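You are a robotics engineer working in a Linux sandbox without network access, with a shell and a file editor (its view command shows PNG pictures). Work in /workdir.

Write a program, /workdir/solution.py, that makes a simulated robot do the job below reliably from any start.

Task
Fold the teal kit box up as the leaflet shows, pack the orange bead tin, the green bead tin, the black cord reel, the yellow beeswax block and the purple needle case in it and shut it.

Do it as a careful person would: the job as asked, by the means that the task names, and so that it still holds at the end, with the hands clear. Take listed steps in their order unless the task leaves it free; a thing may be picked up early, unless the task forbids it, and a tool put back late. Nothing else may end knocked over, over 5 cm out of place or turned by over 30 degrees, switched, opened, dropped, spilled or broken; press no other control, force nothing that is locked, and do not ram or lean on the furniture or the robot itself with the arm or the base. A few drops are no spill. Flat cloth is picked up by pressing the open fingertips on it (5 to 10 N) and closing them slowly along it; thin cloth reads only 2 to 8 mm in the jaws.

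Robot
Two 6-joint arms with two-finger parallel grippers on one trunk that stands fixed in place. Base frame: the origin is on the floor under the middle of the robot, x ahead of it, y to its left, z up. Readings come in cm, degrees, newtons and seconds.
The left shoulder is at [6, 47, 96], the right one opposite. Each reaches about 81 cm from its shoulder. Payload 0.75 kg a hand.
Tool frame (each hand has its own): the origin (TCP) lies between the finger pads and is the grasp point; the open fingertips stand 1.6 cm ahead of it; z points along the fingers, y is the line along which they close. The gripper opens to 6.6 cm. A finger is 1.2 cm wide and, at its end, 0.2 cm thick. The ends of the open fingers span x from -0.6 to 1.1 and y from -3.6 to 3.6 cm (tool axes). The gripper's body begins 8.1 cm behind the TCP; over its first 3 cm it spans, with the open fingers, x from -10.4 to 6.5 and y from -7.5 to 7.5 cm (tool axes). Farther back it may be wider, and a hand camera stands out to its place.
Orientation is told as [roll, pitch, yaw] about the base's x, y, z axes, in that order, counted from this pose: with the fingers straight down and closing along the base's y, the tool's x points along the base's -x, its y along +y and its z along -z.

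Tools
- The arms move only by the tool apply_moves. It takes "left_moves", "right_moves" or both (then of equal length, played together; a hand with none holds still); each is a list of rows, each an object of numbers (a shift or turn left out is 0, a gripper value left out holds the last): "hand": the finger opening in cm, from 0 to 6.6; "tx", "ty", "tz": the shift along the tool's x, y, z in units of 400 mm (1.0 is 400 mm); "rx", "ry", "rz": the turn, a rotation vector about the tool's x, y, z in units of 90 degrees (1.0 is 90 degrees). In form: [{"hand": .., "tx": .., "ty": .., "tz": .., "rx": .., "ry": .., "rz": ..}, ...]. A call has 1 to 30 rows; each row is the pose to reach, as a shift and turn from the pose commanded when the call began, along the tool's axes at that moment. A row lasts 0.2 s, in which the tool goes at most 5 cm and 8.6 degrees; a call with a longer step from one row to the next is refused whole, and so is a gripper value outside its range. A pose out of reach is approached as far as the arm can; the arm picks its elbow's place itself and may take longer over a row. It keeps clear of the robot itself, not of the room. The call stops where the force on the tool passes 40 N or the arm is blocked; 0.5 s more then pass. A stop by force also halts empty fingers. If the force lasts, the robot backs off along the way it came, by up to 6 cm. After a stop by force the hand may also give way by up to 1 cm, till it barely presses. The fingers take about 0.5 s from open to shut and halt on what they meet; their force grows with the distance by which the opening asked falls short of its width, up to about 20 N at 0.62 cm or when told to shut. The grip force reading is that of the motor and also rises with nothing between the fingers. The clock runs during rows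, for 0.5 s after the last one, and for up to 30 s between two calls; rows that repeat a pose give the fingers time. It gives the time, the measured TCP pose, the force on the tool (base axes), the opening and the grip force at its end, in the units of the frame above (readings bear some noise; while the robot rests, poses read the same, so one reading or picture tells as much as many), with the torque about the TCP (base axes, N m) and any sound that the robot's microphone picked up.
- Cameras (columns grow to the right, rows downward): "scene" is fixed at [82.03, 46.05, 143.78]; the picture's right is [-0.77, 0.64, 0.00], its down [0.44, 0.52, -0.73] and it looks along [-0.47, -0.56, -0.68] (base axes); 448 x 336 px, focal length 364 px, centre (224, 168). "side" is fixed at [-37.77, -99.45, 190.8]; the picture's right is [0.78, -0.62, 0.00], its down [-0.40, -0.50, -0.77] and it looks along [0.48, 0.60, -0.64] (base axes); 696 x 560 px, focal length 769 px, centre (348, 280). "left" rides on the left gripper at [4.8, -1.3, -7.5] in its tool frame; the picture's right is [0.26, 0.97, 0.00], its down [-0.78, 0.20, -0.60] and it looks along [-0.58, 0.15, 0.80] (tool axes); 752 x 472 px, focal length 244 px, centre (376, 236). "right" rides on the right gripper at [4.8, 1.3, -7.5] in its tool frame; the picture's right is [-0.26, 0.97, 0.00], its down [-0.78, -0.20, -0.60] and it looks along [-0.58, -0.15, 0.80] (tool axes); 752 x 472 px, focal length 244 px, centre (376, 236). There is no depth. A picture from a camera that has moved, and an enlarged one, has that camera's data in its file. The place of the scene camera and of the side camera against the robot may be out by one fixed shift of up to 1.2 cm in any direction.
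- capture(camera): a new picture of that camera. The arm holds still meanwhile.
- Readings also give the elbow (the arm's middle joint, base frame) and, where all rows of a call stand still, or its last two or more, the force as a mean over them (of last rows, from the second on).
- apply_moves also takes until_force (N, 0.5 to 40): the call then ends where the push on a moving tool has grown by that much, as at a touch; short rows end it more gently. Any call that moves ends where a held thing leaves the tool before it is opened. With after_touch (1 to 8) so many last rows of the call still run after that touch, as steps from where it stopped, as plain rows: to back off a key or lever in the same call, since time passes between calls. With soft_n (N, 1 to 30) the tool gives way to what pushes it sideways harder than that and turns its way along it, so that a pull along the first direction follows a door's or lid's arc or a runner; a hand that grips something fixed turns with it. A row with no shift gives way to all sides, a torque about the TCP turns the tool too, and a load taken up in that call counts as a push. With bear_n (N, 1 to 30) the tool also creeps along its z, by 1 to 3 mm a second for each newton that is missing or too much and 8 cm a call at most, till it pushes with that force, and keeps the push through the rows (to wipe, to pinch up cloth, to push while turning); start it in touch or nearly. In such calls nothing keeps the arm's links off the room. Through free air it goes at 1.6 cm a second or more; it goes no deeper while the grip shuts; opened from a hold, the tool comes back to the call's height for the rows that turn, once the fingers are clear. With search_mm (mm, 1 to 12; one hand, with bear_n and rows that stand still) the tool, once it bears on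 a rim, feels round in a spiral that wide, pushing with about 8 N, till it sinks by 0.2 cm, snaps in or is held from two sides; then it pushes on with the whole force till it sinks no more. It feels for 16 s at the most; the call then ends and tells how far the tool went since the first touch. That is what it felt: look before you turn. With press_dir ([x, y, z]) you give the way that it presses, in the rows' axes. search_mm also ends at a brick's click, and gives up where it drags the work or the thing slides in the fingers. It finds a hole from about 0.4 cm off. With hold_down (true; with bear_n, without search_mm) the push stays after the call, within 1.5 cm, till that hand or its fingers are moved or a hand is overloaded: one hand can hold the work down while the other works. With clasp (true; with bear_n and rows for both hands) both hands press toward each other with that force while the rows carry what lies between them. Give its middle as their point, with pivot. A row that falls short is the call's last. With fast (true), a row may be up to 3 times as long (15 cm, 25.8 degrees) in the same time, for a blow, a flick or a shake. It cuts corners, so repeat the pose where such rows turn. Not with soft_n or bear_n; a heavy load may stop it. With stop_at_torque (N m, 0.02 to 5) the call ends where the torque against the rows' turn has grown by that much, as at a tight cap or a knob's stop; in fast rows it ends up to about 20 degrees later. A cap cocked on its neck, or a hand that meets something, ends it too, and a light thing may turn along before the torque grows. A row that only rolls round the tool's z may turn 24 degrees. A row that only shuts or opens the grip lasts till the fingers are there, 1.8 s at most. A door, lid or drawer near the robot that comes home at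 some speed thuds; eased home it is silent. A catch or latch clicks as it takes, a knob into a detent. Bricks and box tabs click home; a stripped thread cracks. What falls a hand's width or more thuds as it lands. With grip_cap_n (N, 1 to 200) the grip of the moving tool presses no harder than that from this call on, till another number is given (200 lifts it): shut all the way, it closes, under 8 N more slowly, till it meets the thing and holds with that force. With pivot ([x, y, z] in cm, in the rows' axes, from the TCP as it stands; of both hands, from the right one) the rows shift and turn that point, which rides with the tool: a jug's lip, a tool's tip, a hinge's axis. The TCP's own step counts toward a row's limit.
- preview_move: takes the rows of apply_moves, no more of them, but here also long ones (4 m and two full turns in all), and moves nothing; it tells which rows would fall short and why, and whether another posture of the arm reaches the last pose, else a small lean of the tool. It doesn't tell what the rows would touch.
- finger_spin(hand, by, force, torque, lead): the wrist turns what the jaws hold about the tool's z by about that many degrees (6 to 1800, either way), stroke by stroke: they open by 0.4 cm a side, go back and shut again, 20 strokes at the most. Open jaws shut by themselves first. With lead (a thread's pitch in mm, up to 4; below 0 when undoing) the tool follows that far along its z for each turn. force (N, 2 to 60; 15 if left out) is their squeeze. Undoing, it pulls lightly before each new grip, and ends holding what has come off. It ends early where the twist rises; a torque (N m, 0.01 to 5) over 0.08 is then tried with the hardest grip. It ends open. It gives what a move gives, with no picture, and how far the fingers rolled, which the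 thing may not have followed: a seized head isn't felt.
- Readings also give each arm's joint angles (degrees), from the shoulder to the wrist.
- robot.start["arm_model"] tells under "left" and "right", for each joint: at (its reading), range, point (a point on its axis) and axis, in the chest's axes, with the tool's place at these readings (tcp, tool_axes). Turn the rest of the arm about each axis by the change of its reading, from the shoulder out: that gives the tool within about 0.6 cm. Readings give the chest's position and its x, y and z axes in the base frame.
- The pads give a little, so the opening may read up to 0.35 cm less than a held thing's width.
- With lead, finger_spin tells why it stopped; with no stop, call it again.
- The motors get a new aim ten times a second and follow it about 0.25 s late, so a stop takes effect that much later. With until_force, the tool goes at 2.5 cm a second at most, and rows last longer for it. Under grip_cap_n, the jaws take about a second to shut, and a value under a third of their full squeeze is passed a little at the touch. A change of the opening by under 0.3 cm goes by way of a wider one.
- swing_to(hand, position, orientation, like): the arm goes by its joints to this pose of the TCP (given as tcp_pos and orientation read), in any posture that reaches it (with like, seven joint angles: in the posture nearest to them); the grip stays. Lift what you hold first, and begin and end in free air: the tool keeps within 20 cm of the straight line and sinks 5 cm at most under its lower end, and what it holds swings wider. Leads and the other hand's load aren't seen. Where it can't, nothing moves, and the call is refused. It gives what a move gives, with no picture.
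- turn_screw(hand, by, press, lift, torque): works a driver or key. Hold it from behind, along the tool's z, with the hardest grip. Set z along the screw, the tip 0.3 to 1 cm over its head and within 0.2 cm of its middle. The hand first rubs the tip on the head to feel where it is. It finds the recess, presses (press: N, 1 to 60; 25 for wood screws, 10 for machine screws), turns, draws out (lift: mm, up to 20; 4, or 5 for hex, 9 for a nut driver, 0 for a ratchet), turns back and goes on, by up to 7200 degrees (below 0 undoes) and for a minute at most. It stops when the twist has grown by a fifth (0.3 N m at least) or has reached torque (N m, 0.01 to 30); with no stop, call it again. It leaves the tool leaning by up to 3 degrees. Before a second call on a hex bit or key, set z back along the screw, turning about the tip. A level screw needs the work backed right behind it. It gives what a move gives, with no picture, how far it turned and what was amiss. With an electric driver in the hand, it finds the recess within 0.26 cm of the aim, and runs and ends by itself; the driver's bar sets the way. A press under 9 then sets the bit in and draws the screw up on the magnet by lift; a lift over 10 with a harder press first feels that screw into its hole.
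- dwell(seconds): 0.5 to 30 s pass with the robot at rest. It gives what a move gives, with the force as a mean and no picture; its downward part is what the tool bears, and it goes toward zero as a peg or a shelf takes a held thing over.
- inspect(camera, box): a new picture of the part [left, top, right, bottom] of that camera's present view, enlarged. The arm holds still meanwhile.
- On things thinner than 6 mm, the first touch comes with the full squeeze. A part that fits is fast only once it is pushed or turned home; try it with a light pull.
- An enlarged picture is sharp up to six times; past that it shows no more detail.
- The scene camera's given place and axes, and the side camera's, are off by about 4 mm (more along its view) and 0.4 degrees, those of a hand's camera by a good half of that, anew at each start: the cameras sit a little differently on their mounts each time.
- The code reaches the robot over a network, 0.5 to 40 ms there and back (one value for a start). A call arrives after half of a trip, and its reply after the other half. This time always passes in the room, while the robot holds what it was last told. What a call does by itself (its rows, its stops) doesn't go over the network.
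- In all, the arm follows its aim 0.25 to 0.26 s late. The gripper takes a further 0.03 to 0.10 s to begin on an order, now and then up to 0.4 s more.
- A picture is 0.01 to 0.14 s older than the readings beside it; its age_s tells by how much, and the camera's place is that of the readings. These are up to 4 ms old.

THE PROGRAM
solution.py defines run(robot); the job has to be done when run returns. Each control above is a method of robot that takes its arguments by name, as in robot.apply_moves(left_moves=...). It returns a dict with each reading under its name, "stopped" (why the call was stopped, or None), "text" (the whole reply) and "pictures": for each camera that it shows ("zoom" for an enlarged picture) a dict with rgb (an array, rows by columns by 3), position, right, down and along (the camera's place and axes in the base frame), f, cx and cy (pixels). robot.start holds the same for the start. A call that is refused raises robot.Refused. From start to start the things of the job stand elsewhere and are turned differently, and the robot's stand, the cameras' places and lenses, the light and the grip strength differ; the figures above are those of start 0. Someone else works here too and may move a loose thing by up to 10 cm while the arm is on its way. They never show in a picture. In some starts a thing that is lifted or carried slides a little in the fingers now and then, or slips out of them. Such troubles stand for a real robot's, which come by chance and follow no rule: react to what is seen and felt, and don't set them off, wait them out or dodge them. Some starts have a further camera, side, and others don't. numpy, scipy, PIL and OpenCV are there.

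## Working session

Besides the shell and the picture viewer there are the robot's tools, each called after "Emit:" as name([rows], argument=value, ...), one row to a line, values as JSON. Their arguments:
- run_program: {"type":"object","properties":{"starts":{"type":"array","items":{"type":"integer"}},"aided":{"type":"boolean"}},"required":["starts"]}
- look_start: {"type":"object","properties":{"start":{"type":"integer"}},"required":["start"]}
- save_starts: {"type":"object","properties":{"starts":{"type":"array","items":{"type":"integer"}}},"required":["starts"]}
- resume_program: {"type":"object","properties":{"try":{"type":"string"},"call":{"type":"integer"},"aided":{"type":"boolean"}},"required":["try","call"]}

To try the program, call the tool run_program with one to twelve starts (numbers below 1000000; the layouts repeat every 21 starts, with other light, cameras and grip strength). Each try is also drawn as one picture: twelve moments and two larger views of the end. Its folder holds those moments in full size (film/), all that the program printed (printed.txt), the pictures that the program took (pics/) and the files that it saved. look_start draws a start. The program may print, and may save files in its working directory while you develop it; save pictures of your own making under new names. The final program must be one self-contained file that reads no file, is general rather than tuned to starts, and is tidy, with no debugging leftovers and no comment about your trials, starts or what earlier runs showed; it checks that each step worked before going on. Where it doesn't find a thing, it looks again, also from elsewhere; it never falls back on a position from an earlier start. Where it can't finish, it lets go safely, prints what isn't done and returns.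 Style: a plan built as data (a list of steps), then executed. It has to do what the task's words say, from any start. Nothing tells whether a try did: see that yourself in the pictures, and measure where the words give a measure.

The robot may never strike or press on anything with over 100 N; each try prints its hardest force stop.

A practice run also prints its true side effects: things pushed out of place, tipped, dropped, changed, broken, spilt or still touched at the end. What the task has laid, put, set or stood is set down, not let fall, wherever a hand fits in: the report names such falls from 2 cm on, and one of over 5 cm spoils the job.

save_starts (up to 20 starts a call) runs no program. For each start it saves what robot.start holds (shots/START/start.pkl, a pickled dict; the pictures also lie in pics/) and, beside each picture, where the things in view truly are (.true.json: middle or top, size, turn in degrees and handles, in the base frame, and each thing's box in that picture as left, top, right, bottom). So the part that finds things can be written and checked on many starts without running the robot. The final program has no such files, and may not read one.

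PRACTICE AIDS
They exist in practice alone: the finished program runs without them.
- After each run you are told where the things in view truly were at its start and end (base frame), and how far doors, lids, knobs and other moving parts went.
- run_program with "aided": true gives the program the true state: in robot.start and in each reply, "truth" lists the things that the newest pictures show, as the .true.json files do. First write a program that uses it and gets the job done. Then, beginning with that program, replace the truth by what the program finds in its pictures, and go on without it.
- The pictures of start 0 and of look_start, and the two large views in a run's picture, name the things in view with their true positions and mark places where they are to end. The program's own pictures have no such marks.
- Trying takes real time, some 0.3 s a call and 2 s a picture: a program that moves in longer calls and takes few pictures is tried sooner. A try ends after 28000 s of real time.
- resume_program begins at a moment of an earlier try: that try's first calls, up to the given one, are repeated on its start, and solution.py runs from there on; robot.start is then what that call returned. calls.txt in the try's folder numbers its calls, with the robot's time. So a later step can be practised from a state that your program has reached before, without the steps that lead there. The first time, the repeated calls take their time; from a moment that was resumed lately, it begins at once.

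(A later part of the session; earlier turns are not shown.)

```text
Worked on the right wing; right wing at 99 degrees.
Worked on the flap; flap at 30 degrees.
Worked on the flap; flap at 68 degrees.
Worked on the back wall; back wall at 37 degrees; lid at 2 degrees.
Worked on the yellow beeswax block.
Worked on the yellow beeswax block.
Broke off work on the purple needle case: the purple needle case isn't in the hand.
Worked on the purple needle case.
Worked on the purple needle case.
Worked on the purple needle case.
Worked on the orange bead tin.
Worked on the green bead tin.
Worked on the black cord reel.
Worked on the black cord reel.
Worked on the lid; back wall at 87 degrees; lid at 93 degrees; flap at 58 degrees.

start 94: the program ran to its end; ended at 1391 s after 852 calls; force stops 1, the hardest at 51 N; side effects: none; picture: runs/108_start94/film.png
truly, at the start (base frame, cm): teal kit box middle [42.7, 25.4, 74.1], turned -87.0 degrees; orange bead tin middle [45.3, -0.5, 75.0], turned 97.0 degrees; teal kit box inside top [42.9, 25.4, 74.3], turned -87.0 degrees; green bead tin middle [40.0, 7.4, 75.0], turned -156.0 degrees; black cord reel middle [32.9, 2.1, 75.1], turned 39.0 degrees; yellow beeswax block middle [53.4, 5.7, 74.9], turned 90.0 degrees; purple needle case middle [60.7, 4.1, 74.8], turned 29.0 degrees; teal kit box front wall middle [34.2, 25.0, 74.1], turned to -0.0 degrees (shut 90.0, open 0.0); teal kit box wall top middle [31.7, 24.9, 74.1], turned to -0.0 degrees (shut 90.0, open 0.0); teal kit box right front ear middle [34.5, 14.2, 74.1], turned to -0.0 degrees (shut 90.0, open 0.0); teal kit box inner wall middle [29.3, 24.7, 74.1], turned to 0.0 degrees (shut 90.0, open 0.0); teal kit box right side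 middle [43.3, 14.6, 74.1], turned to 0.0 degrees (shut 90.0, open 0.0); teal kit box left front ear middle [33.4, 35.8, 74.1], turned to -0.0 degrees (shut 90.0, open 0.0); teal kit box back wall middle [51.3, 25.9, 74.1], turned to -0.0 degrees (shut 90.0, open 0.0); teal kit box left side middle [42.2, 36.2, 74.1], turned to 0.0 degrees (shut 90.0, open 0.0); teal kit box right back ear middle [51.8, 15.1, 74.1], turned to 0.0 degrees (shut 90.0, open 0.0)
truly, at the end (base frame, cm): teal kit box middle [34.0, 17.2, 74.1], turned -1.0 degrees; orange bead tin middle [29.5, 20.7, 75.3], turned 83.0 degrees; teal kit box inside top [34.0, 17.4, 74.3], turned -1.0 degrees; green bead tin middle [38.3, 18.1, 75.3], turned -109.0 degrees; black cord reel middle [34.0, 20.1, 75.4], turned 114.0 degrees; yellow beeswax block middle [30.3, 15.7, 75.2], turned -2.0 degrees; purple needle case middle [36.7, 15.1, 75.1], turned -2.0 degrees; teal kit box right back ear middle [40.2, 23.0, 76.3], turned to 94.6 degrees (shut 90.0, open 0.0); teal kit box right lid wing middle [41.9, 17.6, 76.5], turned to 98.3 degrees (shut 90.0, open 0.0); teal kit box right side middle [42.6, 17.1, 76.3], turned to 90.7 degrees (shut 90.0, open 0.0); teal kit box back wall middle [34.0, 23.7, 76.3], turned to 87.9 degrees (shut 90.0, open 0.0); teal kit box lid middle [34.0, 17.9, 78.1], turned to 95.3 degrees (shut 90.0, open 0.0); teal kit box right front ear middle [39.8, 11.1, 76.3], turned to 89.6 degrees (shut 90.0, open 0.0); teal kit box wall top middle [33.9, 11.1, 78.4], turned to 92.5 degrees (shut 90.0, open 0.0); teal kit box left back ear middle [27.8, 23.2, 76.3], turned to 94.3 degrees (shut 90.0, open 0.0); teal kit box lid flap middle [33.9, 11.9, 76.1], turned to 84.3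 degrees (shut 90.0, open 0.0)
truly, parts that move: teal kit box front wall turns from 90 (shut) to 0 (open) degrees: -0 at the start, -0.3 to 94.3 on the way, 89.3 at the end; teal kit box wall top turns from 90 (shut) to 0 (open) degrees: -0 at the start, -0 to 122.7 on the way, 92.5 at the end; teal kit box right front ear turns from 90 (shut) to 0 (open) degrees: -0 at the start, -8.8 to 140 on the way, 89.6 at the end; teal kit box inner wall turns from 90 (shut) to 0 (open) degrees: 0 at the start, -5.1 to 108.3 on the way, 86.6 at the end; teal kit box right side turns from 90 (shut) to 0 (open) degrees: 0 at the start, 0 to 138.1 on the way, 90.7 at the end; teal kit box left front ear turns from 90 (shut) to 0 (open) degrees: -0 at the start, -11.5 to 142.3 on the way, 89.5 at the end; teal kit box back wall turns from 90 (shut) to 0 (open) degrees: -0 at the start, -0.2 to 87.9 on the way, 87.9 at the end; teal kit box left side turns from 90 (shut) to 0 (open) degrees: 0 at the start, 0 to 139.6 on the way, 90 at the end
de at 68 degrees.
Worked on the left side; left side at 79 degrees.
Worked on the left side; left side at 81 degrees.
Worked on the right side; right side at 20 degrees.
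Worked on the right side; right side at 19 degrees.
Worked on the right side; right side at 22 degrees.
Worked on the right side; right side at 32 degrees.
Worked on the right side; right side at 68 degrees.
Worked on the right side; right side at 77 degrees.
Worked on the right side; right side at 80 degrees.
Worked on the left front ear; left front ear at 77 degrees.
Worked on the right front ear; right front ear at 78 degrees.
Worked on the left back ear; left back ear at 81 degrees.
Worked on the right back ear; right back ear at 75 degrees.
Worked on the wall top; wall top at 4 degrees; inner wall at 3 degrees.
Worked on the wall top; wall top at 16 degrees; inner wall at 4 degrees.
Worked on the wall top; wall top at 36 degrees; inner wall at 8 degrees.
Worked on the wall top; wall top at 66 degrees; inner wall at 3 degrees.
Worked on the front wall; front wall at 30 degrees.
Worked on the inner wall; front wall at 90 degrees; wall top at 83 degrees; inner wall at 96 degrees; left side at 90 degrees; right side at 90 degrees; left front ear at 90 degrees; right front ear at 90 degrees.
Worked on the left back ear; left back ear at 103 degrees.
Worked on the right back ear; right back ear at 103 degrees.
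Worked on the left wing; left wing at 28 degrees.
Worked on the left wing; left wing at 67 degrees.
Worked on the left wing; left wing at 99 degrees.
Worked on the right wing; right wing at 31 degrees.
Worked on the right wing; right wing at 67 degrees.
Worked on the right wing; right wing at 98 degrees.
Broke off work on the flap: stopped in row 2 (left hand): the force on the tool passed its limit at 51 N (the readings are from after the stop); the commanded pose is now the measured one.
Worked on the flap; flap at 6 degrees.
Worked on the flap; flap at 19 degrees.
Worked on the flap; flap at 66 degrees.
Broke off work on the back wall: the green bead tin isn't in the hand.
Worked on the back wall; back wall at 1 degrees; lid at -1 degrees.
Worked on the back wall; back wall at 39 degrees; lid at -1 degrees.
Worked on the yellow beeswax block.
Worked on the purple needle case.
Worked on the purple needle case.
Worked on the orange bead tin.
Worked on the green bead tin.
Worked on the black cord reel.
Worked on the lid; back wall at 88 degrees; lid at 91 degrees; flap at 86 degrees.

start 95: the program ran to its end; ended at 1214 s after 743 calls; force stops 0; side effects: none; picture: runs/108_start95/film.png
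truly, at the start (base frame, cm): teal kit box middle [45.7, 22.5, 74.1], turned 6.0 degrees; orange bead tin middle [30.6, -7.9, 75.0], turned -104.0 degrees; teal kit box inside top [45.6, 22.7, 74.3], turned 6.0 degrees; green bead tin middle [29.3, 6.1, 75.0], turned -148.0 degrees; black cord reel middle [38.2, -1.7, 75.1], turned 82.0 degrees; yellow beeswax block middle [44.9, 1.8, 74.9], turned -121.0 degrees; purple needle case middle [52.4, -5.2, 74.8], turned -125.0 degrees; teal kit box left side middle [34.9, 21.4, 74.1], turned to 0.0 degrees (shut 90.0, open 0.0); teal kit box left front ear middle [35.9, 12.7, 74.1], turned to -0.0 degrees (shut 90.0, open 0.0); teal kit box left back ear middle [34.0, 29.9, 74.1], turned to 0.0 degrees (shut 90.0, open 0.0); teal kit box front wall middle [46.6, 14.0, 74.1], turned to -0.0 degrees (shut 90.0, open 0.0); teal kit box back wall middle [44.7, 31.1, 74.1], turned to -0.0 degrees (shut 90.0, open 0.0); teal kit box wall top middle [46.8, 11.5, 74.1], turned to 0.0 degrees (shut 90.0, open 0.0); teal kit box inner wall middle [47.1, 9.1, 74.1], turned to 0.0 degrees (shut 90.0, open 0.0); teal kit box left lid wing middle [34.1, 38.3, 74.1], turned to 0.0 degrees (shut 90.0, open 0.0); teal kit box lid middle [43.9, 39.1, 74.1], turned to 0.0 degrees (shut 90.0, open 0.0)
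truly, at the end (base frame, cm): teal kit box middle [38.1, 16.9, 74.1], turned 140.0 degrees; orange bead tin middle [30.6, -7.9, 75.0], turned -104.0 degrees; teal kit box inside top [38.0, 16.7, 74.3], turned 140.0 degrees; green bead tin middle [56.1, 46.4, 75.0], turned -103.0 degrees; black cord reel middle [48.8, 48.6, 75.1], turned -172.0 degrees; yellow beeswax block middle [44.9, 1.8, 74.9], turned -121.0 degrees; purple needle case middle [52.4, -5.2, 74.8], turned -125.0 degrees; teal kit box right back ear middle [28.3, 16.6, 77.1], turned to 79.9 degrees (shut 90.0, open 0.0); teal kit box left back ear middle [38.7, 7.4, 76.4], turned to 70.1 degrees (shut 90.0, open 0.0); teal kit box lid middle [27.4, 4.1, 74.2], turned to -0.0 degrees (shut 90.0, open 0.0); teal kit box back wall middle [32.6, 10.3, 74.2], turned to 0.0 degrees (shut 90.0, open 0.0); teal kit box left lid wing middle [34.8, -2.4, 74.2], turned to 0.1 degrees (shut 90.0, open 0.0); teal kit box left side middle [44.9, 11.2, 76.3], turned to 86.5 degrees (shut 90.0, open 0.0); teal kit box lid flap middle [22.6, -1.7, 74.2], turned to 0.0 degrees (shut 90.0, open 0.0); teal kit box right lid wing middle [19.8, 10.2, 74.2], turned to 0.1 degrees (shut 90.0, open 0.0); teal kit box right side middle [30.8, 23.0, 76.1], turned to 65.4 degrees (shut 90.0, open 0.0)
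truly, parts that move: teal kit box left side turns from 90 (shut) to 0 (open) degrees: 0 at the start, 0 to 147.5 on the way, 86.5 at the end; teal kit box left front ear turns from 90 (shut) to 0 (open) degrees: -0 at the start, -31.1 to 168.8 on the way, 124.3 at the end; teal kit box left back ear turns from 90 (shut) to 0 (open) degrees: 0 at the start, -31.1 to 134.5 on the way, 70.1 at the end; teal kit box front wall turns from 90 (shut) to 0 (open) degrees: -0 at the start, -0.1 to 117.5 on the way, 61.2 at the end; teal kit box back wall turns from 90 (shut) to 0 (open) degrees: -0 at the start, -0.4 to 3.4 on the way, 0 at the end; teal kit box wall top turns from 90 (shut) to 0 (open) degrees: 0 at the start, -0.1 to 157.9 on the way, 96.6 at the end; teal kit box inner wall turns from 90 (shut) to 0 (open) degrees: 0 at the start, -5.4 to 118.1 on the way, 84.8 at the end; teal kit box left lid wing turns from 90 (shut) to 0 (open) degrees: 0 at the start, 0 to 0.2 on the way, 0.1 at the end
on the left side; left side at 27 degrees.
Worked on the left side; left side at 68 degrees.
Worked on the left side; left side at 84 degrees.
Worked on the right side; right side at 25 degrees.
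Worked on the right side; right side at 66 degrees.
Worked on the right side; right side at 82 degrees.
Worked on the left front ear; left front ear at 77 degrees.
Worked on the right front ear; right front ear at 76 degrees.
Worked on the left back ear; left back ear at 72 degrees.
Worked on the right back ear; right back ear at 81 degrees.
Worked on the wall top; wall top at 13 degrees; inner wall at 2 degrees.
Worked on the wall top; wall top at 30 degrees; inner wall at 3 degrees.
Worked on the wall top; wall top at 66 degrees; inner wall at 7 degrees.
Worked on the front wall; front wall at 33 degrees.
Worked on the inner wall; front wall at 61 degrees; wall top at 56 degrees; inner wall at -8 degrees; left side at 74 degrees; right side at 67 degrees; left front ear at 76 degrees; right front ear at 74 degrees.
Worked on the inner wall; front wall at 59 degrees; wall top at 84 degrees; inner wall at 9 degrees; left side at 65 degrees; right side at 65 degrees; left front ear at 114 degrees; right front ear at 112 degrees.
Worked on the inner wall; front wall at 61 degrees; wall top at 83 degrees; inner wall at 8 degrees; left side at 66 degrees; right side at 65 degrees; left front ear at 113 degrees; right front ear at 111 degrees.
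Worked on the inner wall; front wall at 61 degrees; wall top at 82 degrees; inner wall at 7 degrees; left side at 66 degrees; right side at 65 degrees; left front ear at 113 degrees; right front ear at 111 degrees.
Worked on the inner wall; front wall at 61 degrees; wall top at 82 degrees; inner wall at 7 degrees; left side at 66 degrees; right side at 65 degrees; left front ear at 113 degrees; right front ear at 111 degrees.
Worked on the inner wall; front wall at 62 degrees; wall top at 82 degrees; inner wall at 7 degrees; left side at 66 degrees; right side at 65 degrees; left front ear at 113 degrees; right front ear at 112 degrees.
Worked on the inner wall; front wall at 60 degrees; wall top at 99 degrees; inner wall at 107 degrees; left side at 86 degrees; right side at 65 degrees; left front ear at 125 degrees; right front ear at 111 degrees.
Stopped, because the inner wall doesn't stay as it should. Not done: roll the inner wall over; turn the wings and the flap in; raise the back wall; pack the five things; shut the lid.

start 96: the program ran to its end; ended at 1386 s after 811 calls; force stops 1, the hardest at 46 N; side effects: none; picture: runs/108_start96/film.png
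truly, at the start (base frame, cm): teal kit box middle [44.4, 23.1, 74.1], turned 78.0 degrees; orange bead tin middle [27.3, 3.9, 75.0], turned 88.0 degrees; teal kit box inside top [44.2, 23.1, 74.3], turned 78.0 degrees; green bead tin middle [54.0, 1.6, 75.0], turned 72.0 degrees; black cord reel middle [38.1, -5.1, 75.1], turned -12.0 degrees; yellow beeswax block middle [51.2, -4.5, 74.9], turned -84.0 degrees; purple needle case middle [37.9, 1.9, 74.8], turned 83.0 degrees; teal kit box back wall middle [36.0, 24.9, 74.1], turned to -0.0 degrees (shut 90.0, open 0.0); teal kit box left back ear middle [33.7, 14.4, 74.1], turned to 0.0 degrees (shut 90.0, open 0.0); teal kit box lid middle [28.1, 26.7, 74.1], turned to -0.0 degrees (shut 90.0, open 0.0); teal kit box left side middle [42.0, 12.5, 74.1], turned to 0.0 degrees (shut 90.0, open 0.0); teal kit box left lid wing middle [25.8, 17.2, 74.1], turned to 0.0 degrees (shut 90.0, open 0.0); teal kit box right back ear middle [38.4, 35.4, 74.1], turned to 0.0 degrees (shut 90.0, open 0.0); teal kit box right side middle [46.7, 33.6, 74.1], turned to 0.0 degrees (shut 90.0, open 0.0); teal kit box front wall middle [52.7, 21.2, 74.1], turned to -0.0 degrees (shut 90.0, open 0.0); teal kit box right lid wing middle [30.0, 36.3, 74.1], turned to 0.0 degrees (shut 90.0, open 0.0)
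truly, at the end (base frame, cm): teal kit box middle [34.2, 15.2, 74.1], turned 0.0 degrees; orange bead tin middle [29.3, 17.0, 75.3], turned -42.0 degrees; teal kit box inside top [34.2, 15.3, 74.3], turned 0.0 degrees; green bead tin middle [38.5, 18.3, 75.3], turned 26.0 degrees; black cord reel middle [33.7, 17.9, 75.4], turned -23.0 degrees; yellow beeswax block middle [30.3, 13.1, 75.2], turned -1.0 degrees; purple needle case middle [37.0, 12.8, 75.1], turned 1.0 degrees; teal kit box right back ear middle [40.4, 21.1, 76.2], turned to 91.1 degrees (shut 90.0, open 0.0); teal kit box right lid wing middle [42.2, 15.6, 76.5], turned to 98.9 degrees (shut 90.0, open 0.0); teal kit box right side middle [42.8, 15.1, 76.3], turned to 91.5 degrees (shut 90.0, open 0.0); teal kit box back wall middle [34.3, 21.7, 76.3], turned to 87.4 degrees (shut 90.0, open 0.0); teal kit box lid middle [34.2, 15.8, 78.1], turned to 95.8 degrees (shut 90.0, open 0.0); teal kit box right front ear middle [40.1, 9.0, 76.2], turned to 89.6 degrees (shut 90.0, open 0.0); teal kit box wall top middle [34.2, 9.0, 78.4], turned to 95.0 degrees (shut 90.0, open 0.0); teal kit box left back ear middle [28.1, 21.3, 76.3], turned to 90.2 degrees (shut 90.0, open 0.0); teal kit box lid flap middle [34.2, 9.9, 76.1], turned to 83.7 degrees (shut 90.0, open 0.0)
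truly, parts that move: teal kit box back wall turns from 90 (shut) to 0 (open) degrees: -0 at the start, -0.3 to 87.4 on the way, 87.4 at the end; teal kit box left back ear turns from 90 (shut) to 0 (open) degrees: 0 at the start, -24.1 to 172 on the way, 90.2 at the end; teal kit box lid turns from 90 (shut) to 0 (open) degrees: -0 at the start, -0.7 to 95.8 on the way, 95.8 at the end; teal kit box left side turns from 90 (shut) to 0 (open) degrees: 0 at the start, 0 to 145.2 on the way, 89.8 at the end; teal kit box left lid wing turns from 90 (shut) to 0 (open) degrees: 0 at the start, 0 to 172 on the way, 98.9 at the end; teal kit box right back ear turns from 90 (shut) to 0 (open) degrees: 0 at the start, -28.1 to 172 on the way, 91.1 at the end; teal kit box right side turns from 90 (shut) to 0 (open) degrees: 0 at the start, 0 to 148.7 on the way, 91.5 at the end; teal kit box front wall turns from 90 (shut) to 0 (open) degrees: -0 at the start, -0.1 to 94.1 on the way, 89.3 at the end
Worked on the left side; left side at 26 degrees.
Worked on the left side; left side at 68 degrees.
Worked on the left side; left side at 84 degrees.
Worked on the right side; right side at 30 degrees.
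Worked on the right side; right side at 68 degrees.
Worked on the right side; right side at 83 degrees.
Worked on the left front ear; left front ear at 76 degrees.
Broke off work on the right front ear: stopped in row 4 (left hand): the force on the tool passed its limit at 46 N (the readings are from after the stop); the commanded pose is now the measured one.
Worked on the right front ear; right front ear at 76 degrees.
Worked on the left back ear; left back ear at 76 degrees.
Worked on the right back ear; right back ear at 79 degrees.
Worked on the wall top; wall top at 4 degrees; inner wall at 5 degrees.
Worked on the wall top; wall top at 21 degrees; inner wall at 6 degrees.
Worked on the wall top; wall top at 26 degrees; inner wall at 1 degrees.
Worked on the wall top; wall top at 40 degrees; inner wall at 7 degrees.
Worked on the wall top; wall top at 59 degrees; inner wall at 9 degrees.
Worked on the front wall; front wall at 27 degrees.
Worked on the inner wall; front wall at 90 degrees; wall top at 83 degrees; inner wall at 96 degrees; left side at 90 degrees; right side at 90 degrees; left front ear at 90 degrees; right front ear at 90 degrees.
Worked on the right back ear; right back ear at 104 degrees.
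Worked on the left wing; left wing at 42 degrees.
Worked on the left wing; left wing at 68 degrees.
Worked on the left wing; left wing at 100 degrees.
Worked on the right wing; right wing at 41 degrees.
Worked on the right wing; right wing at 69 degrees.
Worked on the right wing; right wing at 98 degrees.
Worked on the left back ear; left back ear at 104 degrees.
Worked on the right wing; right wing at 101 degrees.
Worked on the flap; flap at 41 degrees.
Worked on the flap; flap at 67 degrees.
Worked on the back wall; back wall at 39 degrees; lid at 3 degrees.
Worked on the yellow beeswax block.
Worked on the yellow beeswax block.
Worked on the purple needle case.
Worked on the orange bead tin.
Worked on the green bead tin.
Worked on the black cord reel.
Worked on the lid; back wall at 88 degrees; lid at 91 degrees; flap at 61 degrees.

start 97: the program ran to its end; ended at 1403 s after 858 calls; force stops 1, the hardest at 49 N; side effects: none; picture: runs/108_start97/film.png
truly, at the start (base frame, cm): teal kit box middle [29.0, 26.6, 74.1], turned -111.0 degrees; orange bead tin middle [30.7, 2.8, 75.0], turned -114.0 degrees; teal kit box inside top [29.1, 26.5, 74.3], turned -111.0 degrees; green bead tin middle [37.9, 1.5, 75.0], turned 101.0 degrees; black cord reel middle [54.2, 1.9, 75.1], turned 154.0 degrees; yellow beeswax block middle [34.4, -5.0, 74.9], turned -125.0 degrees; purple needle case middle [26.8, 8.4, 74.8], turned -6.0 degrees; teal kit box left side middle [32.9, 36.7, 74.1], turned to 0.0 degrees (shut 90.0, open 0.0); teal kit box left back ear middle [40.8, 33.6, 74.1], turned to 0.0 degrees (shut 90.0, open 0.0); teal kit box left front ear middle [24.6, 39.8, 74.1], turned to -0.0 degrees (shut 90.0, open 0.0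); teal kit box back wall middle [37.0, 23.5, 74.1], turned to -0.0 degrees (shut 90.0, open 0.0); teal kit box front wall middle [21.0, 29.6, 74.1], turned to -0.0 degrees (shut 90.0, open 0.0); teal kit box left lid wing middle [48.3, 29.7, 74.1], turned to 0.0 degrees (shut 90.0, open 0.0); teal kit box wall top middle [18.7, 30.5, 74.1], turned to -0.0 degrees (shut 90.0, open 0.0); teal kit box lid middle [44.5, 20.6, 74.1], turned to -0.0 degrees (shut 90.0, open 0.0); teal kit box inner wall middle [16.4, 31.4, 74.1], turned to -0.0 degrees (shut 90.0, open 0.0)
truly, at the end (base frame, cm): teal kit box middle [33.8, 14.1, 74.1], turned -11.0 degrees; orange bead tin middle [29.7, 16.4, 75.3], turned -116.0 degrees; teal kit box inside top [33.9, 14.3, 74.3], turned -11.0 degrees; green bead tin middle [38.5, 14.7, 75.3], turned 161.0 degrees; black cord reel middle [34.0, 16.2, 75.4], turned -164.0 degrees; yellow beeswax block middle [30.2, 12.8, 75.2], turned 170.0 degrees; purple needle case middle [34.9, 11.8, 76.0], turned -10.0 degrees; teal kit box right back ear middle [41.0, 18.7, 76.2], turned to 94.4 degrees (shut 90.0, open 0.0); teal kit box back wall middle [35.0, 20.5, 76.3], turned to 87.6 degrees (shut 90.0, open 0.0); teal kit box right lid wing middle [41.7, 13.1, 76.7], turned to 98.9 degrees (shut 90.0, open 0.0); teal kit box lid middle [34.0, 14.8, 78.3], turned to 94.3 degrees (shut 90.0, open 0.0); teal kit box right side middle [42.3, 12.5, 76.3], turned to 91.7 degrees (shut 90.0, open 0.0); teal kit box left back ear middle [28.8, 21.1, 76.3], turned to 93.0 degrees (shut 90.0, open 0.0); teal kit box wall top middle [32.7, 8.1, 78.4], turned to 94.8 degrees (shut 90.0, open 0.0); teal kit box right front ear middle [38.5, 7.0,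 76.2], turned to 89.6 degrees (shut 90.0, open 0.0); teal kit box lid flap middle [32.9, 8.9, 76.3], turned to 85.4 degrees (shut 90.0, open 0.0)
truly, parts that move: teal kit box left side turns from 90 (shut) to 0 (open) degrees: 0 at the start, 0 to 141.6 on the way, 89.8 at the end; teal kit box left back ear turns from 90 (shut) to 0 (open) degrees: 0 at the start, -16.1 to 172 on the way, 93 at the end; teal kit box left front ear turns from 90 (shut) to 0 (open) degrees: -0 at the start, -16.1 to 146.7 on the way, 89.5 at the end; teal kit box back wall turns from 90 (shut) to 0 (open) degrees: -0 at the start, -0.2 to 87.6 on the way, 87.6 at the end; teal kit box front wall turns from 90 (shut) to 0 (open) degrees: -0 at the start, -0.2 to 92.9 on the way, 89.4 at the end; teal kit box left lid wing turns from 90 (shut) to 0 (open) degrees: 0 at the start, 0 to 171.9 on the way, 95.5 at the end; teal kit box wall top turns from 90 (shut) to 0 (open) degrees: -0 at the start, -0 to 121.5 on the way, 94.8 at the end; teal kit box lid turns from 90 (shut) to 0 (open) degrees: -0 at the start, -0.7 to 94.3 on the way, 94.3 at the end
Worked on the left side; left side at 28 degrees.
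Worked on the left side; left side at 68 degrees.
Worked on the left side; left side at 79 degrees.
Worked on the left side; left side at 83 degrees.
Worked on the right side; right side at 27 degrees.
Worked on the right side; right side at 68 degrees.
Worked on the right side; right side at 79 degrees.
Worked on the right side; right side at 88 degrees.
Worked on the left front ear; left front ear at 82 degrees.
Worked on the right front ear; right front ear at 78 degrees.
Worked on the left back ear; left back ear at 76 degrees.
Worked on the right back ear; right back ear at 73 degrees.
Worked on the wall top; wall top at 6 degrees; inner wall at 5 degrees.
Worked on the wall top; wall top at 19 degrees; inner wall at 5 degrees.
Worked on the wall top; wall top at 38 degrees; inner wall at 9 degrees.
Worked on the wall top; wall top at 62 degrees; inner wall at 8 degrees.
Worked on the front wall; front wall at 32 degrees.
Worked on the inner wall; front wall at 90 degrees; wall top at 83 degrees; inner wall at 96 degrees; left side at 90 degrees; right side at 90 degrees; left front ear at 90 degrees; right front ear at 90 degrees.
Worked on the left back ear; left back ear at 104 degrees.
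Worked on the right back ear; right back ear at 103 degrees.
Broke off work on the left wing: stopped in row 2 (left hand): the force on the tool passed its limit at 49 N (the readings are from after the stop); the commanded pose is now the measured one.
Worked on the left wing; left wing at 2 degrees.
Worked on the left wing; left wing at 38 degrees.
Worked on the left wing; left wing at 67 degrees.
Worked on the left wing; left wing at 95 degrees.
Broke off work on the right wing: the yellow beeswax block isn't in the hand.
Worked on the right wing; right wing at 0 degrees.
Worked on the right wing; right wing at 38 degrees.
Worked on the right wing; right wing at 68 degrees.
Worked on the right wing; right wing at 100 degrees.
Worked on the flap; flap at 38 degrees.
Worked on the flap; flap at 69 degrees.
Worked on the back wall; back wall at 37 degrees; lid at 1 degrees.
Worked on the yellow beeswax block.
Worked on the purple needle case.
Worked on the orange bead tin.
Worked on the green bead tin.
Worked on the black cord reel.
Worked on the lid; back wall at 88 degrees; lid at 92 degrees; flap at 59 degrees.

start 98: the program ran to its end; ended at 1300 s after 757 calls; force stops 0; side effects: none; picture: runs/108_start98/film.png
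truly, at the start (base frame, cm): teal kit box middle [34.4, 11.7, 74.1], turned -104.0 degrees; orange bead tin middle [36.0, -17.4, 75.0], turned -5.0 degrees; teal kit box inside top [34.6, 11.6, 74.3], turned -104.0 degrees; green bead tin middle [54.9, -18.4, 75.0], turned 14.0 degrees; black cord reel middle [27.7, -5.8, 75.1], turned -71.0 degrees; yellow beeswax block middle [27.3, -20.0, 74.9], turned 158.0 degrees; purple needle case middle [47.8, -20.7, 74.8], turned 73.0 degrees; teal kit box right side middle [31.9, 1.1, 74.1], turned to 0.0 degrees (shut 90.0, open 0.0); teal kit box back wall middle [42.8, 9.6, 74.1], turned to -0.0 degrees (shut 90.0, open 0.0); teal kit box right back ear middle [40.2, -0.8, 74.1], turned to 0.0 degrees (shut 90.0, open 0.0); teal kit box front wall middle [26.1, 13.7, 74.1], turned to -0.0 degrees (shut 90.0, open 0.0); teal kit box right front ear middle [23.4, 3.2, 74.1], turned to -0.0 degrees (shut 90.0, open 0.0); teal kit box wall top middle [23.7, 14.3, 74.1], turned to -0.0 degrees (shut 90.0, open 0.0); teal kit box lid middle [50.6, 7.8, 74.1], turned to -0.0 degrees (shut 90.0, open 0.0); teal kit box inner wall middle [21.3, 14.8, 74.1], turned to 0.0 degrees (shut 90.0, open 0.0); teal kit box left side middle [37.0, 22.2, 74.1], turned to 0.0 degrees (shut 90.0, open 0.0)
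truly, at the end (base frame, cm): teal kit box middle [33.8, 15.4, 74.1], turned 2.0 degrees; orange bead tin middle [29.5, 18.1, 75.3], turned -3.0 degrees; teal kit box inside top [33.8, 15.6, 74.3], turned 2.0 degrees; green bead tin middle [38.1, 17.1, 75.3], turned 39.0 degrees; black cord reel middle [33.1, 17.8, 75.4], turned -108.0 degrees; yellow beeswax block middle [30.4, 13.0, 75.2], turned -179.0 degrees; purple needle case middle [36.6, 13.1, 75.1], turned -178.0 degrees; teal kit box right back ear middle [39.7, 21.6, 76.2], turned to 92.9 degrees (shut 90.0, open 0.0); teal kit box right lid wing middle [41.6, 16.2, 76.6], turned to 103.0 degrees (shut 90.0, open 0.0); teal kit box right side middle [42.4, 15.7, 76.3], turned to 91.4 degrees (shut 90.0, open 0.0); teal kit box back wall middle [33.5, 21.9, 76.3], turned to 87.5 degrees (shut 90.0, open 0.0); teal kit box lid middle [33.7, 16.1, 78.1], turned to 95.5 degrees (shut 90.0, open 0.0); teal kit box right front ear middle [39.9, 9.5, 76.2], turned to 89.6 degrees (shut 90.0, open 0.0); teal kit box wall top middle [34.0, 9.3, 78.5], turned to 90.6 degrees (shut 90.0, open 0.0); teal kit box left back ear middle [27.3, 21.2, 76.3], turned to 91.7 degrees (shut 90.0, open 0.0); teal kit box lid flap middle [34.0, 10.1, 76.1], turned to 84.0 degrees (shut 90.0, open 0.0)
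truly, parts that move: teal kit box right side turns from 90 (shut) to 0 (open) degrees: 0 at the start, 0 to 141.9 on the way, 91.4 at the end; teal kit box back wall turns from 90 (shut) to 0 (open) degrees: -0 at the start, -0.5 to 87.5 on the way, 87.5 at the end; teal kit box right back ear turns from 90 (shut) to 0 (open) degrees: 0 at the start, -16.6 to 172 on the way, 92.9 at the end; teal kit box front wall turns from 90 (shut) to 0 (open) degrees: -0 at the start, -0.2 to 93.5 on the way, 89.3 at the end; teal kit box right front ear turns from 90 (shut) to 0 (open) degrees: -0 at the start, -16.6 to 136.5 on the way, 89.6 at the end; teal kit box wall top turns from 90 (shut) to 0 (open) degrees: -0 at the start, -0 to 113.8 on the way, 90.6 at the end; teal kit box lid turns from 90 (shut) to 0 (open) degrees: -0 at the start, -0.8 to 95.5 on the way, 95.5 at the end; teal kit box inner wall turns from 90 (shut) to 0 (open) degrees: 0 at the start, -3 to 107.5 on the way, 88.4 at the end
Worked on the left side; left side at 29 degrees.
Worked on the left side; left side at 68 degrees.
Worked on the left side; left side at 83 degrees.
Worked on the right side; right side at 27 degrees.
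Worked on the right side; right side at 69 degrees.
Worked on the right side; right side at 81 degrees.
Worked on the left front ear; left front ear at 79 degrees.
Worked on the right front ear; right front ear at 75 degrees.
Worked on the left back ear; left back ear at 80 degrees.
Worked on the right back ear; right back ear at 75 degrees.
Worked on the wall top; wall top at -2 degrees; inner wall at 2 degrees.
Worked on the wall top; wall top at -1 degrees; inner wall at 2 degrees.
Worked on the wall top; wall top at 14 degrees; inner wall at 1 degrees.
Worked on the wall top; wall top at 29 degrees; inner wall at 4 degrees.
Worked on the wall top; wall top at 60 degrees; inner wall at 5 degrees.
Worked on the front wall; front wall at 31 degrees.
Broke off work on the inner wall: the inner wall doesn't come over.
Worked on the inner wall; front wall at 52 degrees; wall top at 70 degrees; inner wall at 6 degrees; left side at 76 degrees; right side at 74 degrees; left front ear at 94 degrees; right front ear at 93 degrees.
Worked on the inner wall; front wall at 90 degrees; wall top at 83 degrees; inner wall at 96 degrees; left side at 90 degrees; right side at 90 degrees; left front ear at 90 degrees; right front ear at 90 degrees.
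Worked on the left back ear; left back ear at 104 degrees.
Worked on the right back ear; right back ear at 104 degrees.
Worked on the left wing; left wing at 57 degrees.
Worked on the left wing; left wing at 97 degrees.
Worked on the right wing; right wing at 55 degrees.
Worked on the right wing; right wing at 75 degrees.
Worked on the right wing; right wing at 103 degrees.
Worked on the flap; flap at 37 degrees.
Worked on the flap; flap at 67 degrees.
Worked on the back wall; back wall at 34 degrees; lid at 1 degrees.
Worked on the yellow beeswax block.
Worked on the purple needle case.
Worked on the orange bead tin.
Worked on the green bead tin.
Worked on the black cord reel.
Worked on the lid; back wall at 88 degrees; lid at 90 degrees; flap at 62 degrees.

start 99: the program ran to its end; ended at 1529 s after 900 calls; force stops 2, the hardest at 40 N; side effects: none; picture: runs/108_start99/film.png
truly, at the start (base frame, cm): teal kit box middle [40.9, 18.7, 74.1], turned -87.0 degrees; orange bead tin middle [48.4, -0.9, 75.0], turned 73.0 degrees; teal kit box inside top [41.1, 18.7, 74.3], turned -87.0 degrees; green bead tin middle [27.9, -3.4, 75.0], turned 67.0 degrees; black cord reel middle [56.8, 4.0, 75.1], turned -36.0 degrees; yellow beeswax block middle [26.7, 5.0, 74.9], turned -111.0 degrees; purple needle case middle [45.9, -9.5, 74.8], turned 73.0 degrees; teal kit box front wall middle [32.4, 18.2, 74.1], turned to -0.0 degrees (shut 90.0, open 0.0); teal kit box wall top middle [29.9, 18.0, 74.1], turned to -0.0 degrees (shut 90.0, open 0.0); teal kit box left side middle [40.3, 29.5, 74.1], turned to 0.0 degrees (shut 90.0, open 0.0); teal kit box inner wall middle [27.4, 17.9, 74.1], turned to 0.0 degrees (shut 90.0, open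 0.0); teal kit box left front ear middle [31.5, 28.9, 74.1], turned to -0.0 degrees (shut 90.0, open 0.0); teal kit box back wall middle [49.5, 19.2, 74.1], turned to -0.0 degrees (shut 90.0, open 0.0); teal kit box right side middle [41.6, 7.9, 74.1], turned to 0.0 degrees (shut 90.0, open 0.0); teal kit box right front ear middle [32.8, 7.4, 74.1], turned to -0.0 degrees (shut 90.0, open 0.0); teal kit box left back ear middle [48.8, 30.0, 74.1], turned to 0.0 degrees (shut 90.0, open 0.0)
truly, at the end (base frame, cm): teal kit box middle [35.5, 10.9, 74.2], turned -23.0 degrees; orange bead tin middle [32.7, 15.1, 75.3], turned 19.0 degrees; teal kit box inside top [35.5, 11.1, 74.3], turned -23.0 degrees; green bead tin middle [40.5, 11.0, 75.3], turned -90.0 degrees; black cord reel middle [36.4, 13.4, 75.4], turned -14.0 degrees; yellow beeswax block middle [31.5, 10.4, 75.2], turned -24.0 degrees; purple needle case middle [37.8, 7.7, 75.2], turned -24.0 degrees; teal kit box wall top middle [33.1, 5.3, 78.4], turned to 95.1 degrees (shut 90.0, open 0.0); teal kit box lid middle [35.7, 11.6, 78.1], turned to 95.9 degrees (shut 90.0, open 0.0); teal kit box inner wall middle [33.3, 5.6, 76.3], turned to 84.0 degrees (shut 90.0, open 0.0); teal kit box front wall middle [33.0, 5.0, 76.3], turned to 89.4 degrees (shut 90.0, open 0.0); teal kit box lid flap middle [33.4, 6.1, 76.1], turned to 83.6 degrees (shut 90.0, open 0.0); teal kit box left front ear middle [27.6, 7.6, 76.3], turned to 89.5 degrees (shut 90.0, open 0.0); teal kit box right front ear middle [38.5, 3.0, 76.2], turned to 89.6 degrees (shut 90.0, open 0.0); teal kit box left lid wing middle [28.3, 14.5, 76.5], turned to 96.0 degrees (shut 90.0, open 0.0); teal kit box left side middle [27.5, 14.3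, 76.3], turned to 90.3 degrees (shut 90.0, open 0.0)
truly, parts that move: teal kit box front wall turns from 90 (shut) to 0 (open) degrees: -0 at the start, -0.3 to 93.4 on the way, 89.4 at the end; teal kit box wall top turns from 90 (shut) to 0 (open) degrees: -0 at the start, -0.1 to 117.9 on the way, 95.1 at the end; teal kit box left side turns from 90 (shut) to 0 (open) degrees: 0 at the start, 0 to 140.8 on the way, 90.3 at the end; teal kit box inner wall turns from 90 (shut) to 0 (open) degrees: 0 at the start, -3.7 to 110.3 on the way, 84 at the end; teal kit box left front ear turns from 90 (shut) to 0 (open) degrees: -0 at the start, -13.5 to 140.1 on the way, 89.5 at the end; teal kit box back wall turns from 90 (shut) to 0 (open) degrees: -0 at the start, -0.5 to 87.3 on the way, 87.3 at the end; teal kit box right side turns from 90 (shut) to 0 (open) degrees: 0 at the start, 0 to 140.4 on the way, 91.5 at the end; teal kit box right front ear turns from 90 (shut) to 0 (open) degrees: -0 at the start, -13.5 to 140.8 on the way, 89.6 at the end
 now the measured one.
Worked on the left side; left side at 80 degrees.
Worked on the left side; left side at 81 degrees.
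Worked on the right side; right side at 17 degrees.
Worked on the right side; right side at 38 degrees.
Worked on the right side; right side at 68 degrees.
Worked on the right side; right side at 78 degrees.
Worked on the right side; right side at 81 degrees.
Worked on the left front ear; left front ear at 78 degrees.
Broke off work on the right front ear: stopped in row 4 (left hand): the force on the tool passed its limit at 40 N (the readings are from after the stop); the commanded pose is now the measured one.
Worked on the right front ear; right front ear at -1 degrees.
Worked on the right front ear; right front ear at 82 degrees.
Worked on the left back ear; left back ear at 75 degrees.
Worked on the right back ear; right back ear at 78 degrees.
Worked on the wall top; wall top at 12 degrees; inner wall at -1 degrees.
Worked on the wall top; wall top at 21 degrees; inner wall at 3 degrees.
Worked on the wall top; wall top at 41 degrees; inner wall at 5 degrees.
Worked on the wall top; wall top at 65 degrees; inner wall at 3 degrees.
Worked on the front wall; front wall at 26 degrees.
Worked on the inner wall; front wall at 90 degrees; wall top at 83 degrees; inner wall at 96 degrees; left side at 90 degrees; right side at 90 degrees; left front ear at 90 degrees; right front ear at 90 degrees.
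Worked on the left back ear; left back ear at 104 degrees.
Worked on the right back ear; right back ear at 104 degrees.
Worked on the left wing; left wing at 33 degrees.
Worked on the left wing; left wing at 68 degrees.
Worked on the left wing; left wing at 100 degrees.
Worked on the right wing; right wing at 32 degrees.
Worked on the right wing; right wing at 68 degrees.
Worked on the right wing; right wing at 98 degrees.
Worked on the flap; flap at 19 degrees.
Worked on the flap; flap at 68 degrees.
Worked on the back wall; back wall at 29 degrees; lid at 10 degrees.
Worked on the yellow beeswax block.
Worked on the purple needle case.
Worked on the orange bead tin.
Worked on the green bead tin.
Worked on the black cord reel.
Broke off work on the lid: the lid doesn't follow the fingers.
Worked on the bent flap; back wall at 32 degrees; lid at 26 degrees; flap at 58 degrees.
Worked on the lid; back wall at 32 degrees; lid at 26 degrees; flap at 58 degrees.
Worked on the lid; back wall at 87 degrees; lid at 93 degrees; flap at 68 degrees.

start 100: the program ran to its end; ended at 1210 s after 734 calls; force stops 0; side effects: none; picture: runs/108_start100/film.png
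truly, at the start (base frame, cm): teal kit box middle [34.0, 27.2, 74.1], turned -93.0 degrees; orange bead tin middle [36.5, -2.0, 75.0], turned 97.0 degrees; teal kit box inside top [34.2, 27.2, 74.3], turned -93.0 degrees; green bead tin middle [49.9, -5.3, 75.0], turned 43.0 degrees; black cord reel middle [29.8, -6.5, 75.1], turned 24.0 degrees; yellow beeswax block middle [34.2, 9.1, 74.9], turned -46.0 degrees; purple needle case middle [42.8, -1.5, 74.8], turned -100.0 degrees; teal kit box right side middle [33.6, 16.4, 74.1], turned to 0.0 degrees (shut 90.0, open 0.0); teal kit box back wall middle [42.6, 26.8, 74.1], turned to -0.0 degrees (shut 90.0, open 0.0); teal kit box front wall middle [25.5, 27.6, 74.1], turned to -0.0 degrees (shut 90.0, open 0.0); teal kit box right back ear middle [42.1, 16.0, 74.1], turned to 0.0 degrees (shut 90.0, open 0.0); teal kit box right front ear middle [24.8, 16.8, 74.1], turned to -0.0 degrees (shut 90.0, open 0.0); teal kit box wall top middle [23.0, 27.7, 74.1], turned to -0.0 degrees (shut 90.0, open 0.0); teal kit box left side middle [34.5, 38.0, 74.1], turned to 0.0 degrees (shut 90.0, open 0.0); teal kit box inner wall middle [20.5, 27.8, 74.1], turned to -0.0 degrees (shut 90.0, open 0.0); teal kit box left back ear middle [43.0, 37.6, 74.1], turned to 0.0 degrees (shut 90.0, open 0.0)
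truly, at the end (base frame, cm): teal kit box middle [34.8, 11.3, 74.1], turned -10.0 degrees; orange bead tin middle [30.6, 14.7, 75.3], turned -44.0 degrees; teal kit box inside top [34.8, 11.4, 74.3], turned -10.0 degrees; green bead tin middle [39.0, 11.9, 75.3], turned 41.0 degrees; black cord reel middle [34.8, 13.7, 75.4], turned -74.0 degrees; yellow beeswax block middle [30.6, 10.0, 75.2], turned -12.0 degrees; purple needle case middle [36.5, 8.7, 75.1], turned 171.0 degrees; teal kit box right back ear middle [41.9, 16.0, 76.2], turned to 91.8 degrees (shut 90.0, open 0.0); teal kit box back wall middle [36.0, 17.7, 76.3], turned to 87.5 degrees (shut 90.0, open 0.0); teal kit box right lid wing middle [42.7, 10.3, 76.5], turned to 97.6 degrees (shut 90.0, open 0.0); teal kit box lid middle [34.9, 11.9, 78.1], turned to 95.7 degrees (shut 90.0, open 0.0); teal kit box right side middle [43.2, 9.7, 76.3], turned to 91.4 degrees (shut 90.0, open 0.0); teal kit box left back ear middle [29.8, 18.3, 76.3], turned to 91.2 degrees (shut 90.0, open 0.0); teal kit box wall top middle [33.7, 5.3, 78.4], turned to 94.4 degrees (shut 90.0, open 0.0); teal kit box right front ear middle [39.5, 4.2, 76.2], turned to 89.6 degrees (shut 90.0, open 0.0); teal kit box lid flap middle [33.8, 6.1, 76.1], turned to 83.8 degrees (shut 90.0, open 0.0)
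truly, parts that move: teal kit box right side turns from 90 (shut) to 0 (open) degrees: 0 at the start, 0 to 147.5 on the way, 91.4 at the end; teal kit box back wall turns from 90 (shut) to 0 (open) degrees: -0 at the start, -0.3 to 87.5 on the way, 87.5 at the end; teal kit box front wall turns from 90 (shut) to 0 (open) degrees: -0 at the start, -0.2 to 93.2 on the way, 89.4 at the end; teal kit box right back ear turns from 90 (shut) to 0 (open) degrees: 0 at the start, -29.6 to 172 on the way, 91.8 at the end; teal kit box right front ear turns from 90 (shut) to 0 (open) degrees: -0 at the start, -29.7 to 137.3 on the way, 89.6 at the end; teal kit box wall top turns from 90 (shut) to 0 (open) degrees: -0 at the start, -0 to 121 on the way, 94.4 at the end; teal kit box left side turns from 90 (shut) to 0 (open) degrees: 0 at the start, 0 to 147.5 on the way, 89.9 at the end; teal kit box inner wall turns from 90 (shut) to 0 (open) degrees: -0 at the start, -4.5 to 107.5 on the way, 84.7 at the end
Worked on the left side; left side at 28 degrees.
Worked on the left side; left side at 68 degrees.
Worked on the left side; left side at 85 degrees.
Worked on the right side; right side at 29 degrees.
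Worked on the right side; right side at 68 degrees.
Worked on the right side; right side at 84 degrees.
Worked on the left front ear; left front ear at 79 degrees.
Worked on the right front ear; right front ear at 75 degrees.
Worked on the left back ear; left back ear at 73 degrees.
Worked on the right back ear; right back ear at 82 degrees.
Worked on the wall top; wall top at 10 degrees; inner wall at 4 degrees.
Worked on the wall top; wall top at 28 degrees; inner wall at 8 degrees.
Worked on the wall top; wall top at 60 degrees; inner wall at 10 degrees.
Worked on the front wall; front wall at 33 degrees.
Worked on the inner wall; front wall at 90 degrees; wall top at 83 degrees; inner wall at 96 degrees; left side at 90 degrees; right side at 90 degrees; left front ear at 90 degrees; right front ear at 90 degrees.
Worked on the left back ear; left back ear at 104 degrees.
Worked on the right back ear; right back ear at 105 degrees.
Worked on the left wing; left wing at 38 degrees.
Worked on the left wing; left wing at 69 degrees.
Worked on the left wing; left wing at 98 degrees.
Worked on the right wing; right wing at 59 degrees.
Worked on the right wing; right wing at 99 degrees.
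Worked on the flap; flap at 41 degrees.
Worked on the flap; flap at 68 degrees.
Worked on the back wall; back wall at 37 degrees; lid at 1 degrees.
Worked on the yellow beeswax block.
Worked on the purple needle case.
Worked on the orange bead tin.
Worked on the green bead tin.
Worked on the black cord reel.
Worked on the lid; back wall at 88 degrees; lid at 94 degrees; flap at 55 degrees.

start 101: the program ran to its end; ended at 1272 s after 733 calls; force stops 0; side effects: none; picture: runs/108_start101/film.png
truly, at the start (base frame, cm): teal kit box middle [36.7, 18.8, 74.1], turned -72.0 degrees; orange bead tin middle [35.0, 0.7, 75.0], turned -65.0 degrees; teal kit box inside top [36.8, 18.9, 74.3], turned -72.0 degrees; green bead tin middle [55.7, 1.9, 75.0], turned 150.0 degrees; black cord reel middle [38.3, -9.6, 75.1], turned 60.0 degrees; yellow beeswax block middle [28.9, -7.3, 74.9], turned 60.0 degrees; purple needle case middle [48.2, -5.2, 74.8], turned 25.0 degrees; teal kit box back wall middle [44.9, 21.4, 74.1], turned to -0.0 degrees (shut 90.0, open 0.0); teal kit box left side middle [33.4, 29.1, 74.1], turned to 0.0 degrees (shut 90.0, open 0.0); teal kit box left back ear middle [41.5, 31.7, 74.1], turned to 0.0 degrees (shut 90.0, open 0.0); teal kit box front wall middle [28.5, 16.2, 74.1], turned to -0.0 degrees (shut 90.0, open 0.0); teal kit box left front ear middle [25.0, 26.4, 74.1], turned to -0.0 degrees (shut 90.0, open 0.0); teal kit box wall top middle [26.1, 15.4, 74.1], turned to -0.0 degrees (shut 90.0, open 0.0); teal kit box lid middle [52.5, 23.9, 74.1], turned to -0.0 degrees (shut 90.0, open 0.0); teal kit box right side middle [40.0, 8.5, 74.1], turned to 0.0 degrees (shut 90.0, open 0.0); teal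 kit box right back ear middle [48.1, 11.1, 74.1], turned to 0.0 degrees (shut 90.0, open 0.0)
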